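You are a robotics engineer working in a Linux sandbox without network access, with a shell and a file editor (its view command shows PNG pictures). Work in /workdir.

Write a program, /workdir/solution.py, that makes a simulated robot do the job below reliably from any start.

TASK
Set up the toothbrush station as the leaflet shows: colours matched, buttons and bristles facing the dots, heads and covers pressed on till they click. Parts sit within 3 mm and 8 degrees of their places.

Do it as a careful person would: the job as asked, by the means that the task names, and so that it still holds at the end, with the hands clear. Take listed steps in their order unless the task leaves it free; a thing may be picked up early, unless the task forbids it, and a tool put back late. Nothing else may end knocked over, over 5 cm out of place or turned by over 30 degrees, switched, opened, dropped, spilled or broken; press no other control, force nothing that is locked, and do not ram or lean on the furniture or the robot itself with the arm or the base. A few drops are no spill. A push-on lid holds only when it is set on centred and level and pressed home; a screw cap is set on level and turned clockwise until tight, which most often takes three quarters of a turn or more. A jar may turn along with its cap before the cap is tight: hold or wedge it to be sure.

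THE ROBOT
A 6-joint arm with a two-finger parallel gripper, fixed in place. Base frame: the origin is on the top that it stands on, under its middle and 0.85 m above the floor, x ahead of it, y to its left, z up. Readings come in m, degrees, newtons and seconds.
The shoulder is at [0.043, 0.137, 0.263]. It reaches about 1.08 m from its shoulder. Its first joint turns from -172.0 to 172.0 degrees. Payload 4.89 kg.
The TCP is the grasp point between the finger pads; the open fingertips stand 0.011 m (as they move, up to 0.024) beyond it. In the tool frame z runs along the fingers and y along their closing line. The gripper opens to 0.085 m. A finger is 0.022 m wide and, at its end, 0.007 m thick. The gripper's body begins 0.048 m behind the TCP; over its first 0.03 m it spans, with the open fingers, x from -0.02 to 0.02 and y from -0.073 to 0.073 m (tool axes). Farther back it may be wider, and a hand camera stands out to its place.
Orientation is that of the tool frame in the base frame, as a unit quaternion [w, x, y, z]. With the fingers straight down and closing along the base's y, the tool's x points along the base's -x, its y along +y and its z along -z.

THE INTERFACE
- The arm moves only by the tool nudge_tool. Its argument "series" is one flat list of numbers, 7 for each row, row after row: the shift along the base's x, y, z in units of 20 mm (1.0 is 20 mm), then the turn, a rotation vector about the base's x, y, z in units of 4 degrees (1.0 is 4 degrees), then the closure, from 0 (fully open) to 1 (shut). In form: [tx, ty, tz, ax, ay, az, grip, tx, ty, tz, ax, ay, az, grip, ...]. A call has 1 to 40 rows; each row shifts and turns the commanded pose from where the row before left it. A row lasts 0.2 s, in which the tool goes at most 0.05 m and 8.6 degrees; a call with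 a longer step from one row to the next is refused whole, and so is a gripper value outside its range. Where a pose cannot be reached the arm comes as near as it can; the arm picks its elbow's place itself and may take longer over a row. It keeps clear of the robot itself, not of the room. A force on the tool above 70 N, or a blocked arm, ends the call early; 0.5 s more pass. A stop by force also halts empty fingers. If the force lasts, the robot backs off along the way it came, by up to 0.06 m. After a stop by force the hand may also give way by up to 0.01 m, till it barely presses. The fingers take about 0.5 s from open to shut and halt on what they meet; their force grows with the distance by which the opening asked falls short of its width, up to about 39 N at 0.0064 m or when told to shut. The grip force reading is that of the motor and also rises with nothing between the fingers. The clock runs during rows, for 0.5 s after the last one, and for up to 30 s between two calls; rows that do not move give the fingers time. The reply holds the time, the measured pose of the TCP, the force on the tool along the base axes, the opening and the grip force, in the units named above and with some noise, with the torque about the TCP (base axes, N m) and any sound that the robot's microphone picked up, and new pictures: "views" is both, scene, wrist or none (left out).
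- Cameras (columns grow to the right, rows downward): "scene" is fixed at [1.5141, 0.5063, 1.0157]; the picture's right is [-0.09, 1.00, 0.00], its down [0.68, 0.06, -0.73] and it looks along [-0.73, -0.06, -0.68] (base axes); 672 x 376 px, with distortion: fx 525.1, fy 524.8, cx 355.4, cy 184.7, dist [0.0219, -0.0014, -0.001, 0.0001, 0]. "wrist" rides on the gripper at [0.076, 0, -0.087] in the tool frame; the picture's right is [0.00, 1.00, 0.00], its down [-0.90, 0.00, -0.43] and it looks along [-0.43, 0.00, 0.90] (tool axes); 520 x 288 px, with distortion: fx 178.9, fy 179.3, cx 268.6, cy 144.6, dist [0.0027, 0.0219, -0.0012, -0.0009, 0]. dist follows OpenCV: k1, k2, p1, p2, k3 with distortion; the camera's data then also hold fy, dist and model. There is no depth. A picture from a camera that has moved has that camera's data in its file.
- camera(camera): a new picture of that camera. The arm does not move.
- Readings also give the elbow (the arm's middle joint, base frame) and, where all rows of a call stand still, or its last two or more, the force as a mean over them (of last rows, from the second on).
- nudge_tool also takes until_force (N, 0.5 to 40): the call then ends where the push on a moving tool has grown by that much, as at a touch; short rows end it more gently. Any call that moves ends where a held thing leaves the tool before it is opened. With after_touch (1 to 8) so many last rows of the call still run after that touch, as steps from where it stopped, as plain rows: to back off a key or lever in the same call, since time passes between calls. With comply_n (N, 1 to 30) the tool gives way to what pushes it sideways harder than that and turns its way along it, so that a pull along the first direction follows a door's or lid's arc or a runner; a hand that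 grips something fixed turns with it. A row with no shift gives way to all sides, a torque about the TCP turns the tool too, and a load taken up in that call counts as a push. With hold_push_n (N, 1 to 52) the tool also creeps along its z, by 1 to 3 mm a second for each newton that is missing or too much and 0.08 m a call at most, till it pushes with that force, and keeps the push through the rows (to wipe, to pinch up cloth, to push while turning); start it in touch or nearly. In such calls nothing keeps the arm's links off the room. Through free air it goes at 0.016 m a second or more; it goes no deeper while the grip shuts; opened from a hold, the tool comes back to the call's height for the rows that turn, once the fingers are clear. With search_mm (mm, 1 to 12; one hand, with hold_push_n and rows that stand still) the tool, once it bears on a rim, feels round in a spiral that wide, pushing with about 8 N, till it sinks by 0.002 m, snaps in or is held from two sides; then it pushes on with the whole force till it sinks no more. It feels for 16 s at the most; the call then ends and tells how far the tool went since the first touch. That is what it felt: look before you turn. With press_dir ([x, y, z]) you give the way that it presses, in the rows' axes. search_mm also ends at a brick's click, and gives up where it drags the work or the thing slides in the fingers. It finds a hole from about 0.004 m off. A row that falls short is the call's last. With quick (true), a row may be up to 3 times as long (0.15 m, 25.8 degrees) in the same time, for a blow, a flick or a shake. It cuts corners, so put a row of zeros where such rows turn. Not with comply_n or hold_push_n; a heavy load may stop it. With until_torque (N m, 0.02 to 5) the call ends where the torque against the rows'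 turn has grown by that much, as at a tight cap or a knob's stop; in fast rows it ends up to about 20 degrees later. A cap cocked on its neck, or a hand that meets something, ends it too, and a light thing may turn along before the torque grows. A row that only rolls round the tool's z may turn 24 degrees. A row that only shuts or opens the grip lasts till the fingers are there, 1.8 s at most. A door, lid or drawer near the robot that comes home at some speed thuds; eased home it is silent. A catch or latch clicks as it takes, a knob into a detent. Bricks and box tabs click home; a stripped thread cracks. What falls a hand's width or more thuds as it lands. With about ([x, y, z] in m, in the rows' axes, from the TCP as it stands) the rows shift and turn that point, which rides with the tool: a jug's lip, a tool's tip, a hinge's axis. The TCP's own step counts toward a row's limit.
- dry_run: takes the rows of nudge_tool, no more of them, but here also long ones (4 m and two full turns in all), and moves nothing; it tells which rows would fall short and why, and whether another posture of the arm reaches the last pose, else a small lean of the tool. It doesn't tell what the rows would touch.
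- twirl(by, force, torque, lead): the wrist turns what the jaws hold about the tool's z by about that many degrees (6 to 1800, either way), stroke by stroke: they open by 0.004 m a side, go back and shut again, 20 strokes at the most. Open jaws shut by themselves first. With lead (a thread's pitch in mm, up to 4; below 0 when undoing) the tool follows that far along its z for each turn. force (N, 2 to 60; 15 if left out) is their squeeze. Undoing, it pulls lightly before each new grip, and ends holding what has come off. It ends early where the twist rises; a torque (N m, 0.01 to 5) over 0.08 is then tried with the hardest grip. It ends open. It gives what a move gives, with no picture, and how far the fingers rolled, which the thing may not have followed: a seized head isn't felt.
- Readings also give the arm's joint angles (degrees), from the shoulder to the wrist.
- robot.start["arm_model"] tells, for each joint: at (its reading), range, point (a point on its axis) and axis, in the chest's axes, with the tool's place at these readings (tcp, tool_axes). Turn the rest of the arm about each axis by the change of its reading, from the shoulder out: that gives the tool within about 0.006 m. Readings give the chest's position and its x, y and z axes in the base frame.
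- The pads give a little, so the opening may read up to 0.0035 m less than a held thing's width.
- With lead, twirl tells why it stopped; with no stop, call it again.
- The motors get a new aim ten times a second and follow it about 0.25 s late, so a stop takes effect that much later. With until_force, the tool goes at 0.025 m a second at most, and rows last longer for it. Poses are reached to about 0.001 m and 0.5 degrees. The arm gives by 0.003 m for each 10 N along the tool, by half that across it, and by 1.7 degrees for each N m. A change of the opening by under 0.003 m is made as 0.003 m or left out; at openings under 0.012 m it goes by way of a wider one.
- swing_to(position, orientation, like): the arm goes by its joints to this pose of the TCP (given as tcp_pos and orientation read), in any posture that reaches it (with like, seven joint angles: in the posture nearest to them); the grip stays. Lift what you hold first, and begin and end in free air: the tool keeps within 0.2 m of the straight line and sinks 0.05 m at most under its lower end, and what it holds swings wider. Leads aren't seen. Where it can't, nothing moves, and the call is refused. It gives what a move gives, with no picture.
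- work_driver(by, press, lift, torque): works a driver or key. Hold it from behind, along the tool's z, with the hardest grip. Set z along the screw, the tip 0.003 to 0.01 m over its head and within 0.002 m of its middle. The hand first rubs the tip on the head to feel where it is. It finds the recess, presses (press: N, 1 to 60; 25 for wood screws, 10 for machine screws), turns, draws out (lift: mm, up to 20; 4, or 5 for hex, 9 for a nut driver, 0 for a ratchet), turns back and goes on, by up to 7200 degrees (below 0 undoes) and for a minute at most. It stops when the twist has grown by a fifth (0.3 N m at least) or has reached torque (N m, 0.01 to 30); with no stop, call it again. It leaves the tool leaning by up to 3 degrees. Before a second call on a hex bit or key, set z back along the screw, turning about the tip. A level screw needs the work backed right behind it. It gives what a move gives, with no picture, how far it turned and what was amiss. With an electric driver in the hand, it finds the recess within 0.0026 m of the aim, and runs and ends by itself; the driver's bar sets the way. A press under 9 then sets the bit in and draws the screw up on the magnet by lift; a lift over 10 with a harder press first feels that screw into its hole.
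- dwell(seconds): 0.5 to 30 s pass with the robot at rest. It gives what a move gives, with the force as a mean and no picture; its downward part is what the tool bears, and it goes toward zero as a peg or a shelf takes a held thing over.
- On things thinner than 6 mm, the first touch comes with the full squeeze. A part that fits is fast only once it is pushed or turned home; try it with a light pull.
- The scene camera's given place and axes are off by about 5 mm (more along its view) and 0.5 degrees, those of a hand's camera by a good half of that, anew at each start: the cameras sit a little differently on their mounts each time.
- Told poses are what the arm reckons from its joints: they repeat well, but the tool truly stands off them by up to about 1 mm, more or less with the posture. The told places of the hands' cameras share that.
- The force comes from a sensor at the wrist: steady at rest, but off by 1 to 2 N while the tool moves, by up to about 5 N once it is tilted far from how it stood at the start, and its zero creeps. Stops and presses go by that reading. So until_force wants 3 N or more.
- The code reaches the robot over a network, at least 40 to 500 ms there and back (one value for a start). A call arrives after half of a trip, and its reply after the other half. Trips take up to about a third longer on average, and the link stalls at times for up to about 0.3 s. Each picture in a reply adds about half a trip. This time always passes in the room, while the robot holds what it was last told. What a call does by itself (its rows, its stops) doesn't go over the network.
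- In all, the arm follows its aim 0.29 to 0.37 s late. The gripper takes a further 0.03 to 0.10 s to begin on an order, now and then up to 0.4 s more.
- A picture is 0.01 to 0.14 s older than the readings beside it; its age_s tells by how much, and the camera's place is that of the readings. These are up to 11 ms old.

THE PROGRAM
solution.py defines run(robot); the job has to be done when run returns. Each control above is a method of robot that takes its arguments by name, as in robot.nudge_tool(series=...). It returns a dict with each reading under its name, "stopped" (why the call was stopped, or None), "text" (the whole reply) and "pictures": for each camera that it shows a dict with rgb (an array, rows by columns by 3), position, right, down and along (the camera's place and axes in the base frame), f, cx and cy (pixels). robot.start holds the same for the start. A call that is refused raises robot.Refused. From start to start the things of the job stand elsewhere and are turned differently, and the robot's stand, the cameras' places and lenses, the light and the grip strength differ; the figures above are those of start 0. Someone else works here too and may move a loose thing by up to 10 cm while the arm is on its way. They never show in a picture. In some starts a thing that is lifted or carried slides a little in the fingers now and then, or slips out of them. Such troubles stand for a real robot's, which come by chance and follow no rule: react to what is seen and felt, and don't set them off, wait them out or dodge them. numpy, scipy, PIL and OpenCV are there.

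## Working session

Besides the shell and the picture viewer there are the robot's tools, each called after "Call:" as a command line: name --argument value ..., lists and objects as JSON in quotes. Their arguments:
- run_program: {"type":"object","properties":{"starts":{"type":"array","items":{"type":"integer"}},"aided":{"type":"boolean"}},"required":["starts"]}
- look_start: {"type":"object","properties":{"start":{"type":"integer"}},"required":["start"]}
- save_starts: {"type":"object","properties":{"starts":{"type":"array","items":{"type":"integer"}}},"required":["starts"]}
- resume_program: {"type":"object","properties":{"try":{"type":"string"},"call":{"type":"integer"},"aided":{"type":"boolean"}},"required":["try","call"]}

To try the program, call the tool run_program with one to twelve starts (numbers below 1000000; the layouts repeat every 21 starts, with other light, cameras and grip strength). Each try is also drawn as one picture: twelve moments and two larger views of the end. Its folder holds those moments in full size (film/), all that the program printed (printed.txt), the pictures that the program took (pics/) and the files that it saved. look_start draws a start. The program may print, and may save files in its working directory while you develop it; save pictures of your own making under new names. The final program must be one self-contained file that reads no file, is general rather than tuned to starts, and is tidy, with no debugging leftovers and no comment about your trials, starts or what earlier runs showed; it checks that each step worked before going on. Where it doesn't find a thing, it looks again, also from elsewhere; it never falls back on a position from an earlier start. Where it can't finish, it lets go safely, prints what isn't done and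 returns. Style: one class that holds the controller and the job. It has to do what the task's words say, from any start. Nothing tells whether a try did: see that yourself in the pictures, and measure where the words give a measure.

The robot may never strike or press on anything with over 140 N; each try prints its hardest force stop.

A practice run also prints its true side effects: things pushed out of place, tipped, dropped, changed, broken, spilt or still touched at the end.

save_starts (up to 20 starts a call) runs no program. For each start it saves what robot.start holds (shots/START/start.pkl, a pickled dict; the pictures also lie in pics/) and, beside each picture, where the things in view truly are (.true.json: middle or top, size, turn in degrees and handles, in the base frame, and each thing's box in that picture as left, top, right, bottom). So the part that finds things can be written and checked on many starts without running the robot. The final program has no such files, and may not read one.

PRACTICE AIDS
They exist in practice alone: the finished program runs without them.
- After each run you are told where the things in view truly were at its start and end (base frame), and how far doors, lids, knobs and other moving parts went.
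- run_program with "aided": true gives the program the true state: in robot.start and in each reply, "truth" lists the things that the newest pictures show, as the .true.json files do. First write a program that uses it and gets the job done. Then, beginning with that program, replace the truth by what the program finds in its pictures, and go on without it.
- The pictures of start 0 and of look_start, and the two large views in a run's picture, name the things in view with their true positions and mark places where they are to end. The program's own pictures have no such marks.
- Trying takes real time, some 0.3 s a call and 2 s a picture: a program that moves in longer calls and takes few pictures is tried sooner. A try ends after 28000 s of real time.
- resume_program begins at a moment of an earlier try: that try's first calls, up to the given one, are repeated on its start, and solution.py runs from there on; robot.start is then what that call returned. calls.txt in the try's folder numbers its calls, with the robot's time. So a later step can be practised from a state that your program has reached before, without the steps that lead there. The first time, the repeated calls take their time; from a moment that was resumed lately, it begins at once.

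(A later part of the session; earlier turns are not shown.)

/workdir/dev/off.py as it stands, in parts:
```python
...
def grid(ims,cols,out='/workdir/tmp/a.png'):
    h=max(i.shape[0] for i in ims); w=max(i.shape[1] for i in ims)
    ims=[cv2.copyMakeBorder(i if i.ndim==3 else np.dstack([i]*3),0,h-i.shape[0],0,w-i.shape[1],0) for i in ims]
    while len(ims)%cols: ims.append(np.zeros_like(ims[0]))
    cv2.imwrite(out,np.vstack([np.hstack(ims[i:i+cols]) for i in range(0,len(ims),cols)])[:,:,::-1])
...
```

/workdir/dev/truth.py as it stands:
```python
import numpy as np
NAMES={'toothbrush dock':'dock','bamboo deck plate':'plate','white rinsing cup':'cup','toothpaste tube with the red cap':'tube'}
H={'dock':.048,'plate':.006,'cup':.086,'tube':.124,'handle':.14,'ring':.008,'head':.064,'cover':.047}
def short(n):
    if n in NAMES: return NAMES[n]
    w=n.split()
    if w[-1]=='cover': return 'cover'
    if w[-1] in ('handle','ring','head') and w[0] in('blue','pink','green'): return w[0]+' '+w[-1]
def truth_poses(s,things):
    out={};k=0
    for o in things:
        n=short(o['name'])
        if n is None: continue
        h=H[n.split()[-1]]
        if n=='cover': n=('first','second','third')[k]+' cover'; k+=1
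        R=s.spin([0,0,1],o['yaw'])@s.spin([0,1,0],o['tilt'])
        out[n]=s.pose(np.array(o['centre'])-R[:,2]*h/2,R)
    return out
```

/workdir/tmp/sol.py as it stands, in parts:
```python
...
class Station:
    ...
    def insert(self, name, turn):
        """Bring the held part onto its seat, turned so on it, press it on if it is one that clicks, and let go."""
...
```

```bash
cd /workdir && cat src/00_head.py src/50_see.py
```

```text
"""Sets up the toothbrush station as its leaflet shows."""
from itertools import chain, product
from types import SimpleNamespace

import cv2
import numpy as np
from scipy import ndimage
from scipy.spatial.transform import Rotation

UP = np.array([0.0, 0.0, 1.0])

# The robot's own foot, platform and post: middle, half sizes, is round.
STAND = [((0, 0, 0), (0.19, 0.19, 0.06), True), ((0.018, -0.045, 0), (0.143, 0.175, 0.105), False),
         ((-0.087, -0.165, 0.5), (0.045, 0.045, 0.5), True)]

# The most that the shoulder's and the elbow's angles may add up to before the forearm nears the platform.
FOLD = 203

# The dock and its deck plate, seen with the dots toward -y: wells and pins as (x, y, radius).
WELLS = {"blue handle": (-0.062, -0.0345, 0.014), "pink handle": (0.0, -0.0345, 0.014),
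         "green handle": (0.062, -0.0345, 0.014), "cup": (-0.04, 0.0275, 0.026), "tube": (0.045, 0.0275, 0.015)}
PINS = [(-0.088, -0.004, 0.004), (0.088, -0.004, 0.004)]
COLOURS = ("blue", "pink", "green")
ROUND = ("cup", "ring", "cover")
COVERS = ("first cover", "second cover", "third cover")
ORDER = ("plate", "cup", "tube", *(f"{colour} {kind}" for kind in ("handle", "ring", "head") for colour in COLOURS), *COVERS)

# The stretch of worktop that is searched, from the middle of the leaflet's foot: left, front, right, back.
BENCH = (-0.45, -0.28, 0.54, 0.17)

# The leaflet's face from the middle of its foot, and the middle of the brown top view printed on it.
LEAFLET = np.eye(4)
LEAFLET[:3, :3] = Rotation.from_euler("x", 65, degrees=True).as_matrix()
LEAFLET_PANEL = (0.1045, 0.0425)

# Paints: hue (degrees) and least saturation in the plane of log R/G and log B/G, and the mix that shows their edges.
PAINTS = {"blue": (137, 0.8, (-0.6, -0.4, 1)), "pink": (29, 0.55, (0.8, -1, 0.2)), "green": (-147, 0.55, (-0.6, 1, -0.4)),
          "red": (-7, 0.7, (1, -0.5, -0.5)), "wood": (-68, 0.5, (0.7, 0.3, -1))}

# The room a thing takes: (from z, to z, half width, half depth or 0 if round, and x, y if off its middle).
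# The rack is the tray of the handles, heads and rings; the other tray holds the rest.
BULK = {
    "dock": [(0, 0.034, 0.1, 0.0625)] + [(0.034, 0.047, r, 0, x, y) for x, y, r in PINS],
    "leaflet": [(0, 0.002, 0.21, 0.001)],
    "rack": [(0, 0.006, 0.11, 0.1)] + [(0, 0.012, 0.002, 0.1, x, 0) for x in (-0.108, 0.108)]
            + [(0, 0.012, 0.11, 0.002, 0, y) for y in (-0.098, 0.098)]
            + [(0, top, r, 0, x, y) for x in (-0.07, 0, 0.07)
               for top, r, y in ((0.027, 0.018, 0.06), (0.019, 0.002, 0), (0.017, 0.0055, -0.06))],
    "tray": [(0, 0.006, 0.15, 0.105), (0, 0.022, 0.019, 0, 0.108, -0.05)]
            + [(0, 0.012, 0.002, 0.105, x, 0) for x in (-0.148, 0.148)]
            + [(0, 0.012, 0.15, 0.002, 0, y) for y in (-0.103, 0.103)]
            + [(0, 0.018, 0.012, 0.06, x, -0.035) for x in (-0.122, 0.038)],
    "plate": [(0, 0.006, 0.1, 0.0625)],
    "cup": [(0, 0.04, 0.0265, 0), (0.04, 0.085, 0.0285, 0)],
    "tube": [(0, 0.055, 0.015, 0), (0.055, 0.09, 0.018, 0.011), (0.09, 0.125, 0.0215, 0.006)],
    "handle": [(0, 0.112, 0.0132, 0), (0.112, 0.139, 0.005, 0)],
    "ring": [(0, 0.008, 0.01, 0)],
    "head": [(0, 0.064, 0.007, 0)],
    "cover": [(0, 0.047, 0.013, 0)],
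}

# Heights at which the plate may lie: on the worktop, on a tray, on that tray's battens, on the dock.
PLATE_RESTS = (0, 0.006, 0.018, 0.034)

# Where parts are held: (height, width there, turns about the part's axis, pitches from that axis).
ANY_TURN = range(0, 360, 15)
GRIPS = {
    "cup": [(0.066, 0.055, ANY_TURN, (0, 20, 35, 45, 55))],
    "tube": [(0.098, 0.014, (0, 180), (0, 15)), (0.066, (0.034, 0.024, 0.026), ANY_TURN, (35, 45, 55, 65))],
    "handle": [(0.102, 0.0245, ANY_TURN, (0, 15, 45, 55))],
    "ring": [(0.011, 0.02, ANY_TURN, (0, 15)), (0.004, 0.02, ANY_TURN, (45,))],
    "head": [(0.015, 0.0136, ANY_TURN, (0, 15, 45, 55))],
    "cover": [(0.032, 0.026, ANY_TURN, (0, 15, 30, 45, 55, 65))],
}

# Other places (height, width) at which a lying part may be held, and how much wider the fingers open to get round a part.
SPARE_GRIPS = {"cup": [(0.018, 0.051), (0.043, 0.053)], "tube": [(0.014, 0.028), (0.04, 0.029)], "ring": [],
               "handle": [(height, 0.026) for height in (0.015, 0.037, 0.06, 0.082)],
               "head": [(0.007, 0.0136), (0.03, 0.01), (0.043, 0.007)], "cover": [(0.014, 0.026)]}
PLAYS = (0.014, 0.007)

# Seats: the part that carries it, its height there, how far above that it starts to engage and is surely caught,
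# and the most pitch of the hand.
SEATS = {"plate": ("dock", 0.034, 0.013, 0.005, 0), "cup": ("dock", 0.014, 0.026, 0.012, 60),
         "tube": ("dock", 0.014, 0.026, 0.012, 70), "handle": ("dock", 0.014, 0.026, 0.012, 60),
         "ring": ("handle", 0.112, 0.028, 0.005, 20), "head": ("handle", 0.12, 0.02, 0.016, 20),
         "cover": ("handle", 0.1445, 0.04, 0.014, 20)}

# The parts that click on, with the forces tried in turn.
PRESSED = {"head": (42, 52), "cover": (26, 42, 52)}

# How far a head that is only set on its shaft stands above its seat.
HEAD_TRAVEL = 0.014

# Sideways offsets tried in turn when a part comes down on the rim of its seat.
FEELERS = [r * np.array([np.cos(a), np.sin(a), 0]) for r, n in ((0.0013, 5), (0.0026, 9)) for a in np.arange(n) * 4 * np.pi / n]


class Setback(Exception):
    """A step did not work out."""


class Station:
    def __init__(self, robot):
        self.robot = robot
        self.poses, self.fixtures, self.sounds = {}, {}, []
        self.done, self.clicked, self.lost, self.decoys, self.faith, self.tried = [], set(), set(), [], {}, []
        self.held = self.grasp = self.in_hand = None
        self.calibrated, self.round = False, 0
        self.bench, self.mount, self.white, self.models = np.eye(4), np.eye(4), np.ones(3), {}
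        self.read_arm()
        self.note(robot.start)
        self.aim, self.closure = self.tool, 0.0
        self.eye = np.linalg.inv(self.tool) @ self.view_of(robot.start["pictures"]["wrist"]).told

    @staticmethod
    def kind(name):
        return name.split()[-1]


    # ------------------------------------------------------------------ measuring

    def survey(self):
        """Find the leaflet, which tells how the bench runs, and then all the things of the job."""
        scene = self.robot.start["pictures"]["scene"]
        eye, along = np.array(scene["position"]), np.array(scene["along"])
        centre = eye - along * eye[2] / along[2]
        self.bench = self.upright(centre, self.bearing(centre)) @ self.pose([0, 0.11, 0])
        self.poses.clear()
        block = lambda left, front, right, back, top: (
            self.bench @ self.pose([(left + right) / 2, (front + back) / 2, top / 2]),
            np.array([right - left, back - front, top]) / 2, False)
        self.fixtures["clutter"] = [block(-0.35, -0.3, 0.6, 0.4, 0.3)]
        self.shift(max(0.36 - self.tool[2, 3], 0) * UP)
        for u in (-0.05, -0.2, 0.1):
            views = self.visit(self.pose(self.apply(self.bench, [u, -0.15, 0.45]), self.hand(self.heading(self.bench) + 90, -10)))
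            if views:
                self.balance(views[0])
                leaflet = self.detect("leaflet", views, (-0.35, -0.25, 0.35, 0.25))
                if leaflet:
                    break
        else:
            raise Setback("the leaflet is not to be seen")
        self.bench = leaflet.pose
        self.fixtures["leaflet"] = [(self.bench @ LEAFLET @ self.pose([0, 0.152, -0.006]), np.array([0.213, 0.156, 0.008]), False)]
        clutter = [block(-0.55, 0.02, -0.21, 0.4, 0.16), block(-0.55, 0.22, 0.8, 0.4, 0.22), block(-0.8, 0.28, 0.8, 0.6, 1.2)]
        self.fixtures["clutter"] = clutter + [block(*BENCH, 0.15)]
        self.find_all(views + self.overview())
        self.fixtures["clutter"] = clutter
        self.calibrate()
        return True

    def visit(self, tool):
        """The picture from a tool pose, in a list that is empty if the hand can't go there."""
        free = self.clearance(self.solve(tool[None]), self.gap, load=self.load()).min() > 0.014
        return [self.snap()] if free and self.travel(tool, rest=4) else []

    def overview(self, seen=()):
        """Pictures along the whole bench: from the front, or else from other sides than those seen."""
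        front = self.unit(UP - 0.5 * self.bench[:3, 1])
        places = sorted((self.apply(self.bench, [u, -0.08, 0]) for u in (-0.27, -0.04, 0.19, 0.38)),
                        key=lambda place: np.linalg.norm(place - self.tool[:3, 3]))
        return [view for place in places
                for view in self.look(place, 1, (-0.06, 0, 0.25), seen=seen, leans=(0, 15, 30),
                                      prefer=lambda rays: -3 * rays @ (UP if seen else front))]

    def around(self, point, reach):
        """The part of the bench round a point."""
        middle = np.clip(self.apply(np.linalg.inv(self.bench), point)[:2], BENCH[:2], BENCH[2:])
        return np.r_[np.maximum(middle - reach, BENCH[:2]), np.minimum(middle + reach, BENCH[2:])]

    def find_all(self, views):
        """Find every thing in the pictures of the bench, looking again for what they don't show."""
        def find(name, *areas):
            for again in (False, True):
                if again:
                    views.extend(self.overview(seen=views))
                for area in (*areas, BENCH):
                    fit = self.detect(name, views, area)
                    if fit:
                        self.poses[name] = fit.pose
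                        return fit.pose
            raise Setback("the " + name + " is not to be seen")

        find("dock")
        plate = find("plate")
        self.fit_camera(views)
        handles = [find(colour + " handle")[:3, 3] for colour in COLOURS]
        rack = np.median(handles, axis=0) - 0.058 * self.bench[:3, 1]
        for name, middle in (("rack", rack), ("tray", self.apply(plate, [0.042, 0.036, 0]))):
            fit = self.detect(name, views, self.around(middle, 0.04))
            if fit:
                self.poses[name] = fit.pose
        for name in ORDER:
            if name not in self.poses:
                find(name, *[self.around(rack, 0.1)] * (self.kind(name) in ("ring", "head")))

    def fit_camera(self, views):
        """Fit the dock, the plate and the seat of the hand's camera together; gives the lesser share found."""
        for reach in (0.009, 0.003):
            fits = self.fit({name: (self.poses[name], np.eye(3), (0.02, 0.02, 0.0001, 0.1, 0.1, 10))
                             for name in ("dock", "plate")}, views, reach, True)
            self.poses.update({name: fit.pose for name, fit in fits.items()})
            for view in views:
                view.maps.pop("free hand", None)
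        return min(fit.share for fit in fits.values())

    def calibrate(self):
        """Find how the hand's camera really sits, from close pictures of the dock and the plate."""
        stations = [("plate", 0.1, 0), ("dock", 0.22, 90)] + [("dock", 0.11, azimuth) for azimuth in (90, 0, -90, 180)]
        for _ in range(3):
            views = []
            for name, height, azimuth in stations:
                for change in (0, 25, -25, 50, -50):
                    rotation = self.hand(self.heading(self.bench) + azimuth + change)
                    view = self.visit(self.pose(self.poses[name][:3, 3] + height * UP, rotation))
                    if view:
                        views += view
                        break
            mount = self.mount
            if self.fit_camera(views) > 0.75:
                self.calibrated = True
                return
            self.mount = mount
            for name in ("dock", "plate"):
                self.locate(name)
        raise Setback("the hand's camera can't be checked against the dock and the plate")

    def inspect(self, name, count=2, seen=()):
        """Close pictures of a thing, from the sides that tell most about it."""
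        T, kind = self.poses[name], self.kind(name)
        spot = (0.02, 0, 0.06) if kind in ("ring", "head", "cover") else (0.01, 0, 0.09)
        if self.held == "plate":
            spot = (0.03, 0.17, 0.13)
        prefer = None
        if 30 < self.tilt(T) < 150:
            prefer = lambda rays: 4 * np.abs(rays @ T[:3, 2])
        elif kind in ("handle", "head", "tube"):
            prefer = lambda rays: 4 * np.maximum(rays @ T[:3, 1], -0.6)
        views = self.look(self.middle(name, T), count, spot, (name,), seen, prefer=prefer)
        if kind in ("head", "tube") and self.tilt(T) < 30:
            top = self.apply(T, [0, 0, BULK[kind][-1][1]])
            views += self.look(top, 1, self.eye[:3, 3] + [-0.008, 0, 0.065], (name,), leans=(0, 15), prefer=lambda rays: -20 * rays[:, 2])
        return views

    def gone(self, name, views):
        """Whether pictures have a good view of a thing's place and do not show it there."""
        fit = self.settle_on(name, self.poses[name], views)
        return fit.count > 40 * len(views) and fit.share < 0.6 * self.enough(name)

    def examine(self, name, views):
        """Measure a thing near where it is believed to be; False if the pictures don't show it there."""
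        if name in self.done and self.kind(name) == "handle":
            fit = self.refine(name, self.poses[name], views, (0.002, 0.002, 0.0001, 0.5, 0.5, 0.3), reach=0.004)
        else:
            fit = (self.settle_on if name in self.done else self.measure)(name, self.poses[name], views)
        if fit.share < self.enough(name):
            return False
        self.update(name, fit.pose)
        return True

    def recheck(self, name):
        """Measure again the thing that a part is set on or through; search for the station if it has moved."""
        carrier = self.carrier(name)
        if carrier == "dock" or not self.examine(carrier, self.inspect(carrier)):
            self.locate("dock" if name == "plate" else "plate")

    def update(self, name, T):
        """Note a thing's new pose. The fitted plate stands for the dock, and what is set on it goes along."""
        if name == "plate" and name in self.done:
            change = T @ np.linalg.inv(self.poses[name])
            if np.abs(self.apply(change - np.eye(4), self.apply(T, np.array(PINS)))).max() > 0.0015:
                self.poses.update({part: change @ self.poses[part] for part in self.done})
            self.poses["dock"] = T @ self.pose([0, 0, -SEATS["plate"][1]])
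        self.poses[name] = T

    def locate(self, name):
        """Measure a thing from close by, and search for it if it is not where it was. Gives the pictures."""
        for searched in range(4):
            if self.lost:
                self.search()
            views = self.inspect(name)
            fit = self.orient(name, self.poses[name], views)
            if fit.share > self.enough(name) and fit.margin < 0.06:
                views += self.inspect(name, seen=views)
                fit = self.orient(name, fit.pose, views)
            if fit.share > self.enough(name):
                self.update(name, fit.pose)
                self.faith[name] = min(fit.margin, 0.1)
                return views
            self.lost.add(name)
            if searched:
                self.decoys.append((name, self.middle(name, self.poses[name])))
        raise Setback("the " + name + " is not to be found")

    def loose(self):
        """The things that may get moved about; the fitted plate stands for the whole station."""
        station = "plate" if "plate" in self.done else "dock"
        return [station] + [name for name in self.poses if name not in ("dock", self.held, *self.done)]

    def check_neighbours(self, name, views):
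        """Search for the things round a part if its pictures don't show them all in their places."""
        self.lost.update(other for other in self.loose() if other not in (name, "rack", "tray")
                         and np.linalg.norm(self.poses[other][:2, 3] - self.poses[name][:2, 3]) < 0.16 and self.gone(other, views))
        if self.lost:
            self.search()

    def search(self):
        """Look over the whole bench, note where everything is now, and find what is lost."""
        self.retreat([self.gap], 0.22)
        seen = []
        for _ in range(3):
            seen += self.overview(seen)
            for name in self.loose():
                if name not in self.lost and not self.examine(name, seen) and self.gone(name, seen):
                    self.lost.add(name)
            for name in filter(self.lost.__contains__, self.loose()):
                fit = self.detect(name, seen, self.around(self.poses[name][:3, 3], 0.14)) or self.detect(name, seen, BENCH)
                if fit:
                    self.update(name, fit.pose)
                    self.faith.pop(name, None)
                if fit or name in ("rack", "tray"):
                    self.lost.remove(name)
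            if not self.lost:
                return
        self.decoys.clear()
        raise Setback("the " + " and the ".join(self.lost) + " can't be found")
```

```bash
cd /workdir && cat src/20_look.py src/35_find.py
```

```text
    # ------------------------------------------------------------------ pictures

    def snap(self):
        """A picture of the hand's camera, with what the hand was doing."""
        picture = self.robot.camera(camera="wrist")["pictures"]["wrist"]
        return self.view_of(picture)

    def view_of(self, picture):
        told = self.pose(picture["position"], Rotation.from_matrix(
            np.array([picture["right"], picture["down"], picture["along"]]).T).as_matrix())
        return SimpleNamespace(rgb=picture["rgb"], told=told, tool=self.tool, gap=self.gap, load=self.load(), maps={},
                               focal=np.array([picture["f"], picture["fy"]]), dist=picture["dist"],
                               centre=np.array([picture["cx"], picture["cy"]]))

    def look(self, target, count=2, spot=(0.02, 0, 0.06), skip=(), seen=(), leans=(0, 15, 30, 45, 60), prefer=None):
        """Pictures of a point from clear places on different sides; spot is where it lies in the tool frame."""
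        eye = self.eye
        hands = np.array([self.hand(self.heading(self.bench) + azimuth, lean, flip) for azimuth in range(0, 360, 15)
                          for lean in leans for flip in (False, True) if lean or not flip])
        scales = np.repeat([1, 1.25, 1.6, 2.1], len(hands))
        T = np.array([self.pose(target - R @ (eye[:3, 3] + k * (spot - eye[:3, 3])), R)
                      for R, k in zip(np.tile(hands, (4, 1, 1)), scales)])
        q = self.solve(T)
        eyes = (T @ eye)[:, :3, 3]
        sight = self.distance(np.linspace(target, eyes, 16, axis=1)[:, 1:], skip).min(1)
        usable = (self.clearance(q, self.gap, load=self.load()).min(1) > 0.014) & (eyes[:, 2] > target[2] + 0.03)
        rays = self.unit(eyes - target)
        base = 2 * (scales - 1) + (1 + T[:, 2, 2]) + 3 * (sight < 0.004) + (0 if prefer is None else prefer(rays))
        views = []
        while len(views) < count and usable.any():
            cost = base + np.abs(q - self.joints()).max(1) / 150
            for view in [*seen, *views]:
                apart = np.degrees(np.arccos(np.clip(rays @ self.unit(view.told[:3, 3] - target), -1, 1)))
                cost = cost + np.clip(42 - apart, 0, None) / 12
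            best = np.argmin(np.where(usable, cost, np.inf))
            usable[best] = False
            if self.travel(T[best], rest=4):
                views.append(self.snap())
        return views

    # ------------------------------------------------------------------ searching

    def probes(self, name):
        """Groups of points in and round a thing, with the paint that they show (weight over 0) or do not show."""
        kind, colour = self.kind(name), name.split()[0]
        axis = lambda *heights: [(0, 0, z) for z in heights]
        circle = lambda r, *heights, n=8: [(r * np.cos(a), r * np.sin(a), z) for z in heights
                                           for a in np.linspace(0, 2 * np.pi, n, endpoint=False)]
        frame = lambda x, y, z: [(x * i, y * j, z) for i in np.linspace(-1, 1, 7) for j in np.linspace(-1, 1, 5)
                                 if max(abs(i), abs(j)) == 1]
        if kind == "dock":
            return [(frame(0.092, 0.055, 0.034) + frame(0.05, 0.02, 0.034), "dark", 1), (frame(0.125, 0.087, 0.016), "dark", -1)]
        if kind == "plate":
            return [(frame(0.095, 0.057, 0.006), "wood", 1), (frame(0.11, 0.073, 0.006), "wood", -0.6),
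                    ([(x, y, 0.006) for x, y, _ in WELLS.values()], "wood", -0.4)]
        if kind == "leaflet":
            panel = lambda x, y: self.apply(LEAFLET, np.array(frame(x, y, 0)) + [*LEAFLET_PANEL, 0])
            return [(panel(0.05, 0.029), "wood", 1), (panel(0.066, 0.045), "wood", -1)]
        if kind in ("rack", "tray"):
            x, y = BULK[kind][0][2:]
            return [(frame(x - 0.008, y - 0.008, 0.008), "shade", -3), (frame(x + 0.012, y + 0.012, 0.008), "shade", 3)]
        if kind == "cup":
            return [(circle(0.027, 0.0858, n=16), "shade", 6), (circle(0.0215, 0.0858, n=16), "shade", -4.5),
                    (circle(0.0325, 0.0858, n=16), "shade", -1.5)]
        if kind == "tube":
            return [(circle(0.007, 0.022), "red", 1), (circle(0.024, 0.022), "red", -0.6), ([(0, -0.011, 0.065)], "red", 0.2),
                    (axis(0.1, 0.115), "pale", 0.2)]
        if kind == "handle":
            return [(axis(0.035, 0.045, 0.095, 0.105) + circle(0.009, 0.07, 0.1), colour, 1), (circle(0.025, 0.07, 0.1), colour, -0.8)]
        if kind == "ring":
            return [(circle(0.008, 0.008), colour, 1), (axis(0.008), colour, -0.3), (circle(0.016, 0.008), colour, -0.8)]
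        if kind == "head":
            return [(axis(0.01), colour, 0.5), ([(0, -0.0045, 0.058)], colour, 0.7), (axis(0.035), "pale", 0.2),
                    (circle(0.014, 0.058), colour, -0.7), (circle(0.014, 0.01), colour, -0.5)]
        return [(circle(0.007, 0.008, 0.0235, 0.039, n=4), "cover", 1), (circle(0.021, 0.012, 0.035), "cover", -0.5),
                (axis(-0.01, 0.057), "cover", -0.2)]

    def attitudes(self, name, rests):
        """The ways in which a thing may stand or lie on surfaces of these heights, in the bench's axes."""
        kind = self.kind(name)
        if kind in ("rack", "tray", "leaflet"):
            return [self.upright([0, 0, 0], turn) for turn in range(-24, 25, 4)]
        if kind in ("dock", "plate"):
            heights = [0] if kind == "dock" else PLATE_RESTS
            return [self.upright([0, 0, z], turn) for z in heights for turn in range(0, 360, 6)]
        turns = range(0, 360, 45) if kind in ("head", "tube") else [0]
        standing = [self.upright([0, 0, z], turn) for z in rests for turn in turns]
        lying = [self.lying(name, [0, 0, z], self.spin(UP, turn) @ self.spin([0, 1, 0], 90))
                 for z in rests for turn in range(0, 360, 15)]
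        return standing + lying

    def lying(self, name, spot, rotation):
        """The pose of a part that lies with its middle over a spot."""
        return self.pose(spot + BULK[self.kind(name)][0][2] * UP, rotation) @ self.pose(-self.middle(name, np.eye(4)))

    def scan(self, name, views, area, rests, count):
        """The likeliest poses of a thing within an area of the bench (left, front, right, back), by its paints."""
        step = 0.005 if self.kind(name) in ("dock", "plate", "leaflet", "rack", "tray") else 0.0025
        attitudes, probes = self.attitudes(name, rests), self.probes(name)
        cells = [[np.round(self.apply(T, points) / [step, step, 0.004]).astype(int) for points, _, _ in probes] for T in attitudes]
        pad = max(np.abs(group[:, :2]).max() for groups in cells for group in groups)
        u, v = np.meshgrid(*(low + step * np.arange(-pad, int((high - low) / step) + pad)
                             for low, high in zip(area[:2], area[2:])))
        sights, slices = {}, {}

        def level(paint, k):
            if k not in sights:
                points = self.apply(self.bench, np.dstack([u, v, np.full(u.shape, 0.004 * k)])).astype(np.float32)
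                pixels = [self.project(view, points) for view in views]
                sights[k] = [(p, self.sample(self.layer(view, "free hand") * self.layer(view, "free load"), p)
                              / ((points - view.told[:3, 3]) ** 2).sum(2)) for view, p in zip(views, pixels)]
            if (paint, k) not in slices:
                total = sum(w * self.sample(self.layer(view, "match " + paint), p) for view, (p, w) in zip(views, sights[k]))
                weight = sum(w for _, w in sights[k])
                slices[paint, k] = np.float32(np.where(weight > 0.1, total / (weight + 1e-6), 0.7 * (paint == "shade")))
            return slices[paint, k]

        rows, columns = u.shape[0] - 2 * pad, u.shape[1] - 2 * pad
        scores = np.zeros((len(attitudes), rows, columns), np.float32)
        for score, groups in zip(scores, cells):
            for group, (_, paint, weight) in zip(groups, probes):
                for i, j, k in group:
                    score += weight / len(group) * level(paint, k)[pad + j:pad + j + rows, pad + i:pad + i + columns]
        found = []
        standing = np.array([self.tilt(T) < 30 for T in attitudes])
        for group in (np.flatnonzero(standing), np.flatnonzero(~standing)):
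            best = scores[group].max(0, initial=0)
            j, i = np.nonzero((best == ndimage.maximum_filter(best, 9)) & (best > 0.12))
            for k in np.argsort(-best[j, i])[:20]:
                T = attitudes[group[scores[group, j[k], i[k]].argmax()]]
                found.append((best[j[k], i[k]], self.bench @ self.moved(T, [area[0] + i[k] * step, area[1] + j[k] * step, 0])))
        found.sort(key=lambda pair: -pair[0])
        return [(score, T) for score, T in found if self.vacant(name, T)][:count]

    def vacant(self, name, T):
        """Whether a part could be at a pose without floating or being inside something else."""
        if any(decoy == name and np.linalg.norm(self.middle(name, T) - place) < 0.02 for decoy, place in self.decoys):
            return False
        if self.kind(name) not in GRIPS:
            return True
        room = self.distance(self.middle(name, T), (name, "rack", "tray", "clutter"))
        return room > 0.5 * min(BULK[self.kind(name)][0][1:3]) - 0.001 and self.above_floor(name, T) < 0.025

    def above_floor(self, name, T):
        """How far a standing or lying part is above what is under its middle."""
        middle = self.middle(name, T)
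        half = BULK[self.kind(name)][0][2] if 30 < self.tilt(T) < 150 else self.middle(name, np.eye(4))[2]
        return middle[2] - half - self.floor(middle)

    def settle_on(self, name, T, views, slack=1.0, askew=False):
        """Fit a thing's outline near a pose in which it stands, lies or leans; slack is how doubtful that pose is."""
        if askew:
            fit = self.refine(name, T, views, (0.006, 0.006, 0.006, 7, 7, 10), reach=0.008 * slack)
        elif self.kind(name) not in GRIPS:
            fit = self.refine(name, T, views, (0.01, 0.01, 0.0001, 0.05, 0.05, 5), self.bench[:3, :3], 0.005 * slack)
        else:
            rise = self.above_floor(name, T)
            grounded = abs(rise) < 0.007 and "tray" in self.poses
            sway = 3 if self.kind(name) == "head" and not grounded else 0.5
            leeway = (0.005, 0.005, 0.0001 if grounded else 0.002, sway, sway, 12)
            fit = self.refine(name, self.moved(T, -rise * UP * grounded), views,
                              (0.005, 0.005, 0.0015, 12, 2, 10) if 30 < self.tilt(T) < 150 else leeway,
                              self.spin(UP, self.bearing(T[:3, 2])), 0.004 * slack)
        if self.kind(name) == "cover":
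            fit.share *= min(1, self.tint(name, fit.pose, views) / 0.35)
        return fit

    def measure(self, name, T, views):
        """Fit a thing as it stands or lies, or as leaning if the pictures clearly say so."""
        fit = self.settle_on(name, T, views)
        if self.calibrated and name != "dock" and fit.share < 0.85:
            leaning = self.settle_on(name, fit.pose, views, askew=True)
            if leaning.share > max(fit.share + 0.1, self.enough(name) + 0.05) and self.differs(fit.pose, leaning.pose, 0.004, 6):
                return leaning
        return fit

    def differs(self, a, b, distance, degrees):
        turn = Rotation.from_matrix(a[:3, :3].T @ b[:3, :3]).magnitude()
        return np.linalg.norm(a[:3, 3] - b[:3, 3]) > distance or np.degrees(turn) > degrees

    def tint(self, name, T, views):
        """How strongly the pictures show a cover's tint where a pose puts it."""
        points = self.apply(T, self.probes(name)[0][0])
        tint, free = (np.array([self.sample(self.layer(view, key), self.project(view, points)) for view in views])
                      for key in ("match cover", "free hand"))
        return (tint * free).sum() / (free.sum() + 1e-6)

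    def dome_odds(self, T, views):
        """Odds that a cover's dome is at the end that its pose says: its wall ends in a seam 7 mm short of there."""
        steps = 0
        for view in views:
            eye = self.apply(np.linalg.inv(T), view.told[:3, 3])
            z, angle = np.meshgrid(np.arange(-6, 101) / 2000, np.arctan2(eye[1], eye[0]) + np.linspace(-1, 1, 25))
            wall = self.apply(T, np.dstack([0.0128 * np.cos(angle), 0.0128 * np.sin(angle), z]))
            pixels = self.project(view, wall)
            seen = self.sample(self.layer(view, "free hand"), pixels).min(1) > 0.99
            if seen.sum() > 8:
                steps = steps + np.median(np.gradient(self.sample(np.float32(view.rgb), pixels[seen]), axis=1), axis=0)
        steps = np.linalg.norm(steps + np.zeros((107, 3)), axis=1) + 0.1
        said, other = (np.minimum(edge[:13], edge[80:93]).max() for edge in (steps, steps[::-1]))
        return said / other

    def orient(self, name, T, views):
        """The best fit among the turns and ends-over of a thing that look much alike, with its margin over the rest."""
        kind = self.kind(name)
        turns = {"dock": 2, "plate": 2, "handle": 10, "head": 6, "tube": 8}.get(kind, 1)
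        poses = [T @ self.upright([0, 0, 0], 360 * k / turns) for k in range(turns)]
        if kind in ("cover", "cup") or kind in ("handle", "head", "tube") and self.tilt(T) > 30:
            over = self.pose(2 * self.middle(name, np.eye(4)), self.spin([1, 0, 0], 180))
            poses += [pose @ over for pose in poses]
        if kind == "plate" and name not in self.done:
            poses += [self.upright([*pose[:2, 3], z], self.heading(pose)) for pose in poses for z in PLATE_RESTS]
        fits = [self.settle_on(name, pose, views) for pose in poses]
        most = max(fit.count for fit in fits) + 1
        for fit in fits:
            fit.merit = (fit.share - 0.35) * fit.count / most
            if kind == "cover":
                fit.merit += np.log(self.dome_odds(fit.pose, views)) / 16
                fit.merit += self.faith.get(name, 0) * (fit.pose[:3, 2] @ self.poses.get(name, T)[:3, 2] > 0)
        best = max(fits, key=lambda fit: fit.merit)
        others = [fit.merit for fit in fits if np.trace(fit.pose[:3, :3].T @ best.pose[:3, :3]) < 2.7]
        fit = self.measure(name, best.pose, views)
        fit.margin = best.merit - max(others, default=-1)
        return fit

    def enough(self, name):
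        """The least share of a thing's outline that has to be found to believe in it."""
        return 0.6 if name in ("dock", "plate") and self.calibrated else 0.45

    def detect(self, name, views, area):
        """Find a thing in pictures; None if nothing in the area looks enough like it."""
        fits = []
        for score, T in self.scan(name, views, area, (0.004, 0.04) if self.done else (0.004,), 5):
            fit = self.settle_on(name, T, views, 1.8)
            fits.append((min(score, 0.8) + fit.share + 0.1 * (self.tilt(T) < 30), fit.pose))
        fits = [self.orient(name, T, views) for _, T in sorted(fits, key=lambda pair: -pair[0])[:2]]
        fits = [fit for fit in fits if fit.share > self.enough(name) and self.vacant(name, fit.pose)]
        return max(fits, key=lambda fit: fit.share + 0.1 * (self.tilt(fit.pose) < 30), default=None)
```

```bash
cd /workdir && cat dev/foot_dev.py && cat dev/off.py && ls runs/021_start41 runs/021_start41/pics | head -50 && cat runs/021_start41/dev.log | head -30
```

```text
import sys, os, time, pickle, copy, traceback
sys.path.insert(0, '/workdir/dev')
from devtools import *
from truth import truth_poses, short, H


class Dev(Station):
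    def __init__(s, robot):
        s.log = open('dev.log', 'w'); s.true = {}; s.kept = []; s.raw = []; s.notes = []
        super().__init__(robot)
        s.learn(robot.start, 'start')

    def say(s, *a):
        print(f"[{s.robot.n} {s.reading['time_s']:.0f}s]", *a, file=s.log, flush=True)

    def learn(s, reply, why=''):
        s.fresh = set()
        for o in reply.get('truth') or []:
            n = short(o['name'])
            if n is None: continue
            c = np.array(o['centre'])
            if n == 'cover':
                known = [k for k in s.true if k.startswith('cover')]
                free = [k for k in known if k not in s.fresh]
                if why == 'start' or len(known) < 3 and min([np.linalg.norm(s.true[k][0] - c) for k in known] + [1]) > .02: n = f'cover{len(known)}'
                else:
                    n = min(free, key=lambda k: np.linalg.norm(s.true[k][0] - c))
                    if np.linalg.norm(s.true[n][0] - c) > .004 and getattr(s, 'lastcover', None) in free: n = s.lastcover
            if n in s.true and np.linalg.norm(s.true[n][0] - c) > .004 and n != getattr(s, 'touched', None) and not (n.startswith('cover') and 'cover' in str(getattr(s, 'touched', ''))):
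                s.say('!!! MOVED', n, (s.true[n][0] * 1000).round(), '->', (c * 1000).round(), o['yaw'], o['tilt']); s.notes.append('moved ' + n)
            s.true[n] = c, o['yaw'], o['tilt']; s.fresh.add(n)

    def err(s, name, T):
        k = s.kind(name)
        if k not in H: return ''
        m = s.apply(T, [0, 0, H[k] / 2])
        keys = [q for q in s.true if q.startswith('cover')] if k == 'cover' else [name] * (name in s.true)
        if not keys: return ''
        key = min(keys, key=lambda q: np.linalg.norm(s.true[q][0] - m)); c, yaw, tilt = s.true[key]
        if k == 'cover': s.nearcover = key
        y = '' if k in ROUND else f' y{s.wrap(s.heading(T) - yaw):.0f}'
        return f"err{((m - c) * 1000).round(1)}{y} t{s.tilt(T):.0f}/{tilt}" + ('' if key in s.fresh else ' (old)')

    def snap(s):
        r = s.robot.camera(camera='wrist'); s.learn(r); v = s.view_of(r['pictures']['wrist'])
        w = copy.copy(v); w.maps = {}; w.n = s.robot.n; w.truth = r.get('truth'); w.held = s.held; w.in_hand = s.in_hand; s.kept.append(w)
        return v

    def keep(s, tag):
        d = {k: v for k, v in s.__dict__.items() if k not in ('robot', 'models', 'log', 'kept')}
        pickle.dump(d, open(f'ck_{s.robot.n}.pkl', 'wb')); s.say('== ck', tag)
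        pickle.dump(s.kept, open(f'views_{s.robot.n}.pkl', 'wb')); s.kept = []

    def survey(s):
        if s.calibrated: return True
        super().survey(); s.say('mount', d6(s, s.mount, np.eye(4)), 'bench', s.bench[:3, 3], s.heading(s.bench))
        for n, T in s.poses.items(): s.say('  found', n, s.err(n, T))
        return True

    def persist(s, step, name=None):
        if name is None: return super().persist(step)
        if name in s.done and step.__name__ == 'install': s.done.remove(name); return
        s.keep(step.__name__ + ' ' + name); super().persist(step, name)

    def detect(s, name, views, area):
        f = super().detect(name, views, area)
        if f is None or s.done: s.say('detect', name, f and (round(f.share, 2), f.count, s.err(name, f.pose)))
        return f

    def fit_camera(s, views):
        r = super().fit_camera(views); s.say('camera', len(views), round(r, 2), d6(s, s.mount, np.eye(4))); return r

    def orient(s, name, T, views):
        f = super().orient(name, T, views)
        if sys._getframe(1).f_code.co_name in ('locate', 'true_up'): s.say('locate', name, len(views), f'share {f.share:.2f} n{f.count} margin {f.margin:.2f}', s.err(name, f.pose))
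        return f

    def examine(s, name, views):
        r = super().examine(name, views); f = s.lastfit
        if not r or not getattr(s, 'quiet', 0): s.say('examine', name, len(views), f'share {f.share:.2f} n{f.count}', s.err(name, f.pose))
        return r

    def refine(s, *a, **k):
        s.lastfit = super().refine(*a, **k); return s.lastfit

    def gone(s, name, view):
        r = super().gone(name, view)
        if r or s.lastfit.share < .4 and s.lastfit.count > 40: s.say('gone?', name, r, f'share {s.lastfit.share:.2f} n{s.lastfit.count}')
        return r

    def off_seat(s, name):
        r = super().off_seat(name)
        if r[0] < .015: s.say('off seat', name, f'{r[0] * 1000:.1f}mm {r[1]:.1f}deg')
        return r

    def take(s, name, grasp, views):
        s.touched = name; s.err(name, s.poses[name])
        if 'cover' in name: s.lastcover = getattr(s, 'nearcover', None)
        s.say('take', name, grasp.style[1] * 1000, round(grasp.style[0], 3), grasp.style[2:]); super().take(name, grasp, views); s.say('  gap', s.gap, s.reading['finger_force'])

    def twist(s, name, deg):
        s.touched = 'cover'; s.say('twist', name, round(deg, 1)); s.notes.append('twist'); super().twist(name, deg)

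    def search(s):
        s.say('search', s.lost); s.notes.append('search ' + ','.join(s.lost)); s.quiet = True
        try: super().search()
        finally: s.quiet = False

    def trace(s, what, name, *a):
        if what == 'load':
            f = a[0]; s.say('load', name, 'kept', s.err(name, s.tool @ s.in_hand), '| fit', s.err(name, f.pose), f'share {f.share:.2f} n{f.count}')
        elif what == 'SETBACK': s.say('SETBACK', a[0], s.sounds); s.notes.append(str(a[0])[:90])
        elif what == 'push': s.say('push', a[0], s.sounds, f'z{s.tool[2, 3] * 1000:.1f}', s.reading.get('mean force'), s.reading['stopped'] or '')
        elif what == 'touch': s.say('touch', name, f'{a[0] * 1000:.1f}')
        else: s.say(what, name, *a); s.notes.append(what)

    def verdict(s):
        s.touched = 'cover'; r = s.robot.camera(camera='scene'); s.learn(r)
        if 'dock' not in s.true: return
        s.learn(s.robot.camera(camera='wrist'))
        c, yaw, _ = s.true['dock']; D = s.upright(c * [1, 1, 0], yaw); out = []
        for n in ORDER:
            k = s.kind(n); x, y, _ = WELLS.get(n if k not in ('ring', 'head', 'cover') else s.carrier(n), (0, 0, 0))
            want = s.apply(D, [x, y, SEATS[k][1] + .014 * (SEATS[k][0] != 'dock') + H[k] / 2])
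            key = min((q for q in s.true if q.startswith('cover')), key=lambda q: np.linalg.norm(s.true[q][0] - want)) if k == 'cover' else n
            c, yw, tl = s.true[key]; e = np.linalg.norm(c - want) * 1000; a = 0 if k in ROUND else s.wrap(yw - yaw)
            out.append(f"{n[0] + k[:3]} {e:.1f}" + (f"/{a:.0f}" if k not in ROUND else '') + (f" t{tl}" if tl > 1 else '') + ('!!' if e > 2.9 or abs(a) > 7 or tl > 7 else ''))
        s.say('VERDICT', ' | '.join(out)); print(' | '.join(out))


def run(robot):
    s = Dev(Logged(robot))
    if os.path.exists('/workdir/tmp/resume.txt') and robot.start['time_s'] > 0:
        restore(s, open('/workdir/tmp/resume.txt').read().strip()); s.robot.n = 1000
    try:
        s.run()
    except Exception:
        s.say(traceback.format_exc()); print(traceback.format_exc()[-600:])
    s.keep('end'); s.verdict(); print('notes', s.notes, 'cpu', round(time.process_time()))
import sys,pickle,glob,os,time,importlib.util,numpy as np,cv2
sys.path.insert(0,'/workdir/dev')
from truth import *
np.set_printoptions(precision=4,suppress=True,linewidth=170)
src=''.join(open(f).read() for f in sorted(glob.glob('/workdir/src/*.py')))
open(f'/workdir/tmp/sol.{os.getpid()}','w').write(src); os.replace(f'/workdir/tmp/sol.{os.getpid()}','/workdir/tmp/sol.py'); sys.path.insert(0,'/workdir/tmp')
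import sol
class Fake:
    def __init__(s,start): s.start=start
def load(n):
    D=pickle.load(open(f'/workdir/runs/009_start{n}/data.pkl','rb'))
    st=pickle.load(open(f'/workdir/shots/{n}/start.pkl','rb'))
    s=sol.Station(Fake(st)); s.bench=D['bench']; D['P']=truth_poses(s,D['truth'])
    return s,D
SETS=(3,5,6,8,11,12,13,14)
def grid(ims,cols,out='/workdir/tmp/a.png'):
    h=max(i.shape[0] for i in ims); w=max(i.shape[1] for i in ims)
    ims=[cv2.copyMakeBorder(i if i.ndim==3 else np.dstack([i]*3),0,h-i.shape[0],0,w-i.shape[1],0) for i in ims]
    while len(ims)%cols: ims.append(np.zeros_like(ims[0]))
    cv2.imwrite(out,np.vstack([np.hstack(ims[i:i+cols]) for i in range(0,len(ims),cols)])[:,:,::-1])
def crop(im,c,r,sc):
    im=cv2.copyMakeBorder(im,300,300,300,300,0); x,y=int(c[0])+300,int(c[1])+300
    return cv2.resize(im[y-r:y+r,x-r:x+r],None,fx=sc,fy=sc,interpolation=cv2.INTER_CUBIC)
def overlay(s,name,T,v,r=45,sc=4,c=None):
    c=s.project(v,s.middle(name,T)) if c is None else c
    im=crop(v.rgb,c,r,sc); P,px,n,pt=s.outline(name,T,v)
    for p,k in zip(px,pt):
        q=((p-[int(c[0])-r,int(c[1])-r]+.5)*sc-.5); cv2.circle(im,(int(q[0]*16),int(q[1]*16)),14,(255,255,0) if k!='any' else (255,0,0),-1,cv2.LINE_AA,4)
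    return im
FLAT=(.02,.02,.0002,.1,.1,10)
def calib(s,D):
    s.balance(D['high'][0]); s.poses=dict(D['P'])
    vs=D['cal']+D['over'][1:3]+D['plate']
    r=s.fit({k:(D['P'][k],np.eye(3),FLAT) for k in('dock','plate')},vs,0.009,True)
    r=s.fit({k:(r[k].pose,np.eye(3),FLAT) for k in('dock','plate')},vs,0.003,True)
    for v in sum((v for v in D.values() if isinstance(v,list) and v and hasattr(v[0],'maps')),[]): v.maps={}
    return r
def err(s,T,G):
    return np.r_[(T[:3,3]-G[:3,3])*1000,s.wrap(s.heading(T)-s.heading(G)),s.tilt(T)]
def run_state(d,ck=None):
    """Station as it was at a checkpoint of a dev run, and all views of the run"""
    n=int(d.split('start')[-1].strip('/'))%21
    st=pickle.load(open(f'/workdir/shots/{n}/start.pkl','rb')); s=sol.Station(Fake(st))
    num=lambda f:int(f.split('_')[-1][:-4])
    cks=sorted(glob.glob(d+'/ck_*.pkl'),key=num); k=cks[0] if ck is None else f'{d}/ck_{ck}.pkl'
    stand=s.fixtures['stand']; lim=s.limits; s.__dict__.update(pickle.load(open(k,'rb'))); s.fixtures['stand']=stand; s.calibrated='tray' in s.poses; s.limits=lim
    V=sum((pickle.load(open(f,'rb')) for f in sorted(glob.glob(d+'/views_*.pkl'),key=num)),[])
    return s,V
def locates(d,kinds):
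    """(name, views, true pose) of each logged locate"""
    import re
    s,V=run_state(d); out=[]
    for l in open(d+'/dev.log'):
        m=re.match(r'\[(\d+) \d+s\] locate (.*?) (\d) share',l)
        if m and s.kind(m.group(2)) in kinds:
            vs=[v for v in V if v.n<=int(m.group(1))][-int(m.group(3)):]; name=m.group(2)
            P=truth_poses(s,vs[-1].truth)
            if name in P: out.append((name,vs,P[name],l.strip()))
    return s,out
runs/021_start41:
calls.log
calls.txt
ck_42.pkl
dev.log
film
film.png
pics
printed.txt
solution.py
views_42.pkl

runs/021_start41/pics:
000_scene.json
000_scene.png
000_wrist.json
000_wrist.png
004_wrist.json
004_wrist.png
007_wrist.json
007_wrist.png
010_wrist.json
010_wrist.png
012_wrist.json
012_wrist.png
016_wrist.json
016_wrist.png
019_wrist.json
019_wrist.png
022_wrist.json
022_wrist.png
025_wrist.json
025_wrist.png
028_wrist.json
028_wrist.png
055_scene.json
055_scene.png
056_wrist.json
056_wrist.png
[12 37s] detect plate None
[20 127s] detect plate None
[20 127s] SETBACK the plate is not to be seen []
[23 134s] SETBACK the leaflet is not to be seen []
[26 137s] SETBACK the leaflet is not to be seen []
[29 140s] SETBACK the leaflet is not to be seen []
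[32 143s] SETBACK the leaflet is not to be seen []
[35 146s] SETBACK the leaflet is not to be seen []
[38 149s] SETBACK the leaflet is not to be seen []
[41 152s] SETBACK the leaflet is not to be seen []
[42 157s] == ck end
[44 157s] VERDICT ppla 303.6/-75!! | ccup 488.3!! | ttub 477.9/-75!! | bhan 284.3/-75!! | phan 209.5/-75!! | ghan 350.7/-75!! | brin 215.6!! | prin 357.4!! | grin 321.1!! | bhea 351.7/-75!! | phea 294.1/-75!! | ghea 249.5/-75!! | fcov 290.9!! | scov 256.8!! | tcov 234.4!!
```

```bash
cd /workdir && cat src/30_vision.py | sed -n 1,110p; python - <<'E'
import sys; sys.path.insert(0,'dev')
from off import *
import PIL.Image as I
ims=[np.array(I.open(f).convert('RGB')) for f in sorted(glob.glob('runs/021_start41/pics/0*_wrist.png'))[:9]]
grid(ims,3)
E
```

```text
    def balance(self, view):
        """Take the worktop, the brightest wide thing in view, for white."""
        light = self.linear(view.rgb).reshape(-1, 3)[view.rgb.max(2).ravel() < 250]
        light = light[light.sum(1) > np.percentile(light.sum(1), 80)]
        self.white = np.median(light / light[:, 1:2], axis=0)

    @staticmethod
    def linear(rgb):
        return (rgb.astype(np.float32) / 255) ** 2.2

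    def project(self, view, points):
        """Pixels of points; far outside the picture for what the camera cannot see."""
        eye = view.told @ self.mount
        local = (points - eye[:3, 3]) @ eye[:3, :3]
        depth = np.maximum(local[..., 2], 1e-3)
        x, y = np.clip(local[..., 0] / depth, -3, 3), np.clip(local[..., 1] / depth, -3, 3)
        k1, k2, p1, p2, k3 = view.dist
        r = x * x + y * y
        gain = 1 + r * (k1 + r * (k2 + r * k3))
        pixels = np.stack([x * gain + 2 * p1 * x * y + p2 * (r + 2 * x * x),
                           y * gain + p1 * (r + 2 * y * y) + 2 * p2 * x * y], -1) * view.focal + view.centre
        return np.where(local[..., 2:] > 0.02, pixels, -1e3)

    @staticmethod
    def sample(image, pixels, outside=0.0):
        grid = pixels.astype(np.float32).reshape(-1, pixels.shape[-2], 2)
        values = cv2.remap(image, grid, None, cv2.INTER_LINEAR, borderValue=outside)
        return values.reshape(pixels.shape[:-1] + image.shape[2:])

    def layer(self, view, key):
        """A map worked out from a picture, kept for further use."""
        if key not in view.maps:
            what, _, paint = key.partition(" ")
            view.maps[key] = np.float32(getattr(self, what + "_map")(view, paint))
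        return view.maps[key]

    def light_map(self, view, blur):
        light = self.linear(view.rgb) / self.white
        return cv2.GaussianBlur(light / np.percentile(light[..., 1], 85), (0, 0), float(blur))

    def free_map(self, view, what):
        """Where the hand, or its load, leaves the view free."""
        free = np.ones(view.rgb.shape[:2], np.float32)
        balls = self.hand_balls(view.gap) if what == "hand" else view.load
        if balls is not None:
            centres = self.apply(view.tool, balls[:, :3])
            eye = view.told @ self.mount
            depths = (centres - eye[:3, 3]) @ eye[:3, 2]
            for pixel, depth, radius in zip(self.project(view, centres), depths, balls[:, 3]):
                if depth > 0.04 and radius < 0.04:
                    cv2.circle(free, tuple(int(v) for v in pixel), int(view.focal[0] * (radius + 0.003) / depth + 2), 0, -1)
        return free

    def match_map(self, view, paint):
        """How much each pixel looks like a paint, from 0 to 1."""
        if paint == "cover":
            return cv2.morphologyEx(self.layer(view, "match clear"), cv2.MORPH_OPEN, np.ones((5, 5)))
        light = self.layer(view, "light 1.3" if paint == "clear" else "light 0.6") + 0.012
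        a, b = np.log(light[..., 0] / light[..., 1]), np.log(light[..., 2] / light[..., 1])
        ramp = lambda value, low, high: np.clip((value - low) / (high - low), 0, 1)
        if paint == "dark":
            return ramp(-light[..., 1], -0.42, -0.26) * ramp(-np.hypot(a, b), -0.8, -0.5)
        if paint == "shade":
            return ramp(np.log(light[..., 1]), -3.5, 0.3)
        if paint == "pale":
            return ramp(light[..., 1], 0.15, 0.35) * ramp(-np.hypot(a - 0.02, b + 0.03), -0.2, -0.1)
        if paint == "clear":
            plausible = ramp(b, -0.08, 0.0) * ramp(-b, -0.36, -0.26) * ramp(a, -0.42, -0.3) * ramp(light[..., 1], 0.22, 0.34)
            unclipped = ramp(-cv2.GaussianBlur(np.float32(view.rgb[..., 0]), (0, 0), 1.3), -252, -248)
            return ramp(-a - 0.7 * b, 0.0, 0.11) * ramp(-a, 0.02, 0.08) * plausible * unclipped
        hue, least, _ = PAINTS[paint]
        off = np.abs(self.wrap(np.degrees(np.arctan2(b, a)) - hue))
        return ramp(np.hypot(a, b), 0.6 * least, 1.3 * least) * ramp(-off, -26, -16)

    def edge_map(self, view, paint):
        """A map that drops at the border of a paint."""
        tone = cv2.GaussianBlur(self.layer(view, "light 0.1") ** (1 / 2.2), (0, 0), 0.6)
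        if paint.startswith("not "):
            return -self.layer(view, "edge " + paint[4:])
        if paint == "clear":
            return np.dstack([self.layer(view, "match clear"), 2.2 * np.log(tone[..., 1] + 0.02)])
        if paint in PAINTS:
            return tone @ np.float32(PAINTS[paint][2])
        return tone.mean(2) * (-1 if paint == "dark" else 1)

    # -------------------------------------------------------------- part outlines

    def lathe(self, rows, place=np.eye(4), box=None):
        """Edges of a turned or box-like shape. A row is (z, radius or half sizes, paint of the face that follows)."""
        corners = [np.r_[np.broadcast_to(size, 2), z] for z, size, _ in rows]
        profile, paints, sharp = [], [], []
        for a, b, (_, _, paint) in zip(corners, corners[1:], rows):
            n = int(np.ceil(max(abs(b[2] - a[2]) / 0.003, 1)))
            profile += list(np.linspace(a, b, n, endpoint=False))
            paints += [paint] * n
            sharp += [True] + [False] * (n - 1)
        profile, paints = np.array(profile + corners[-1:]), np.array(paints)
        if box:
            u, v = (np.linspace(-1, 1, n, endpoint=False) for n in box)
            loop = np.vstack([np.c_[u, -u ** 0], np.c_[v ** 0, v], np.c_[-u, u ** 0], np.c_[-v ** 0, -v]])
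        else:
            angles = np.linspace(0, 2 * np.pi, 40, endpoint=False)
            loop = np.c_[np.cos(angles), np.sin(angles)]
        here = self.apply(place, profile[:, None] * np.c_[loop, np.ones(len(loop))])
        ahead = np.roll(here, -1, 1)
        centre = (here[:-1] + here[1:] + ahead[:-1] + ahead[1:]) / 4
        normal = self.unit(np.cross(ahead[:-1] - here[1:], ahead[1:] - here[:-1]))
        paint = np.repeat(paints[:, None], len(loop), 1)
        faces = (centre, normal, paint)
```

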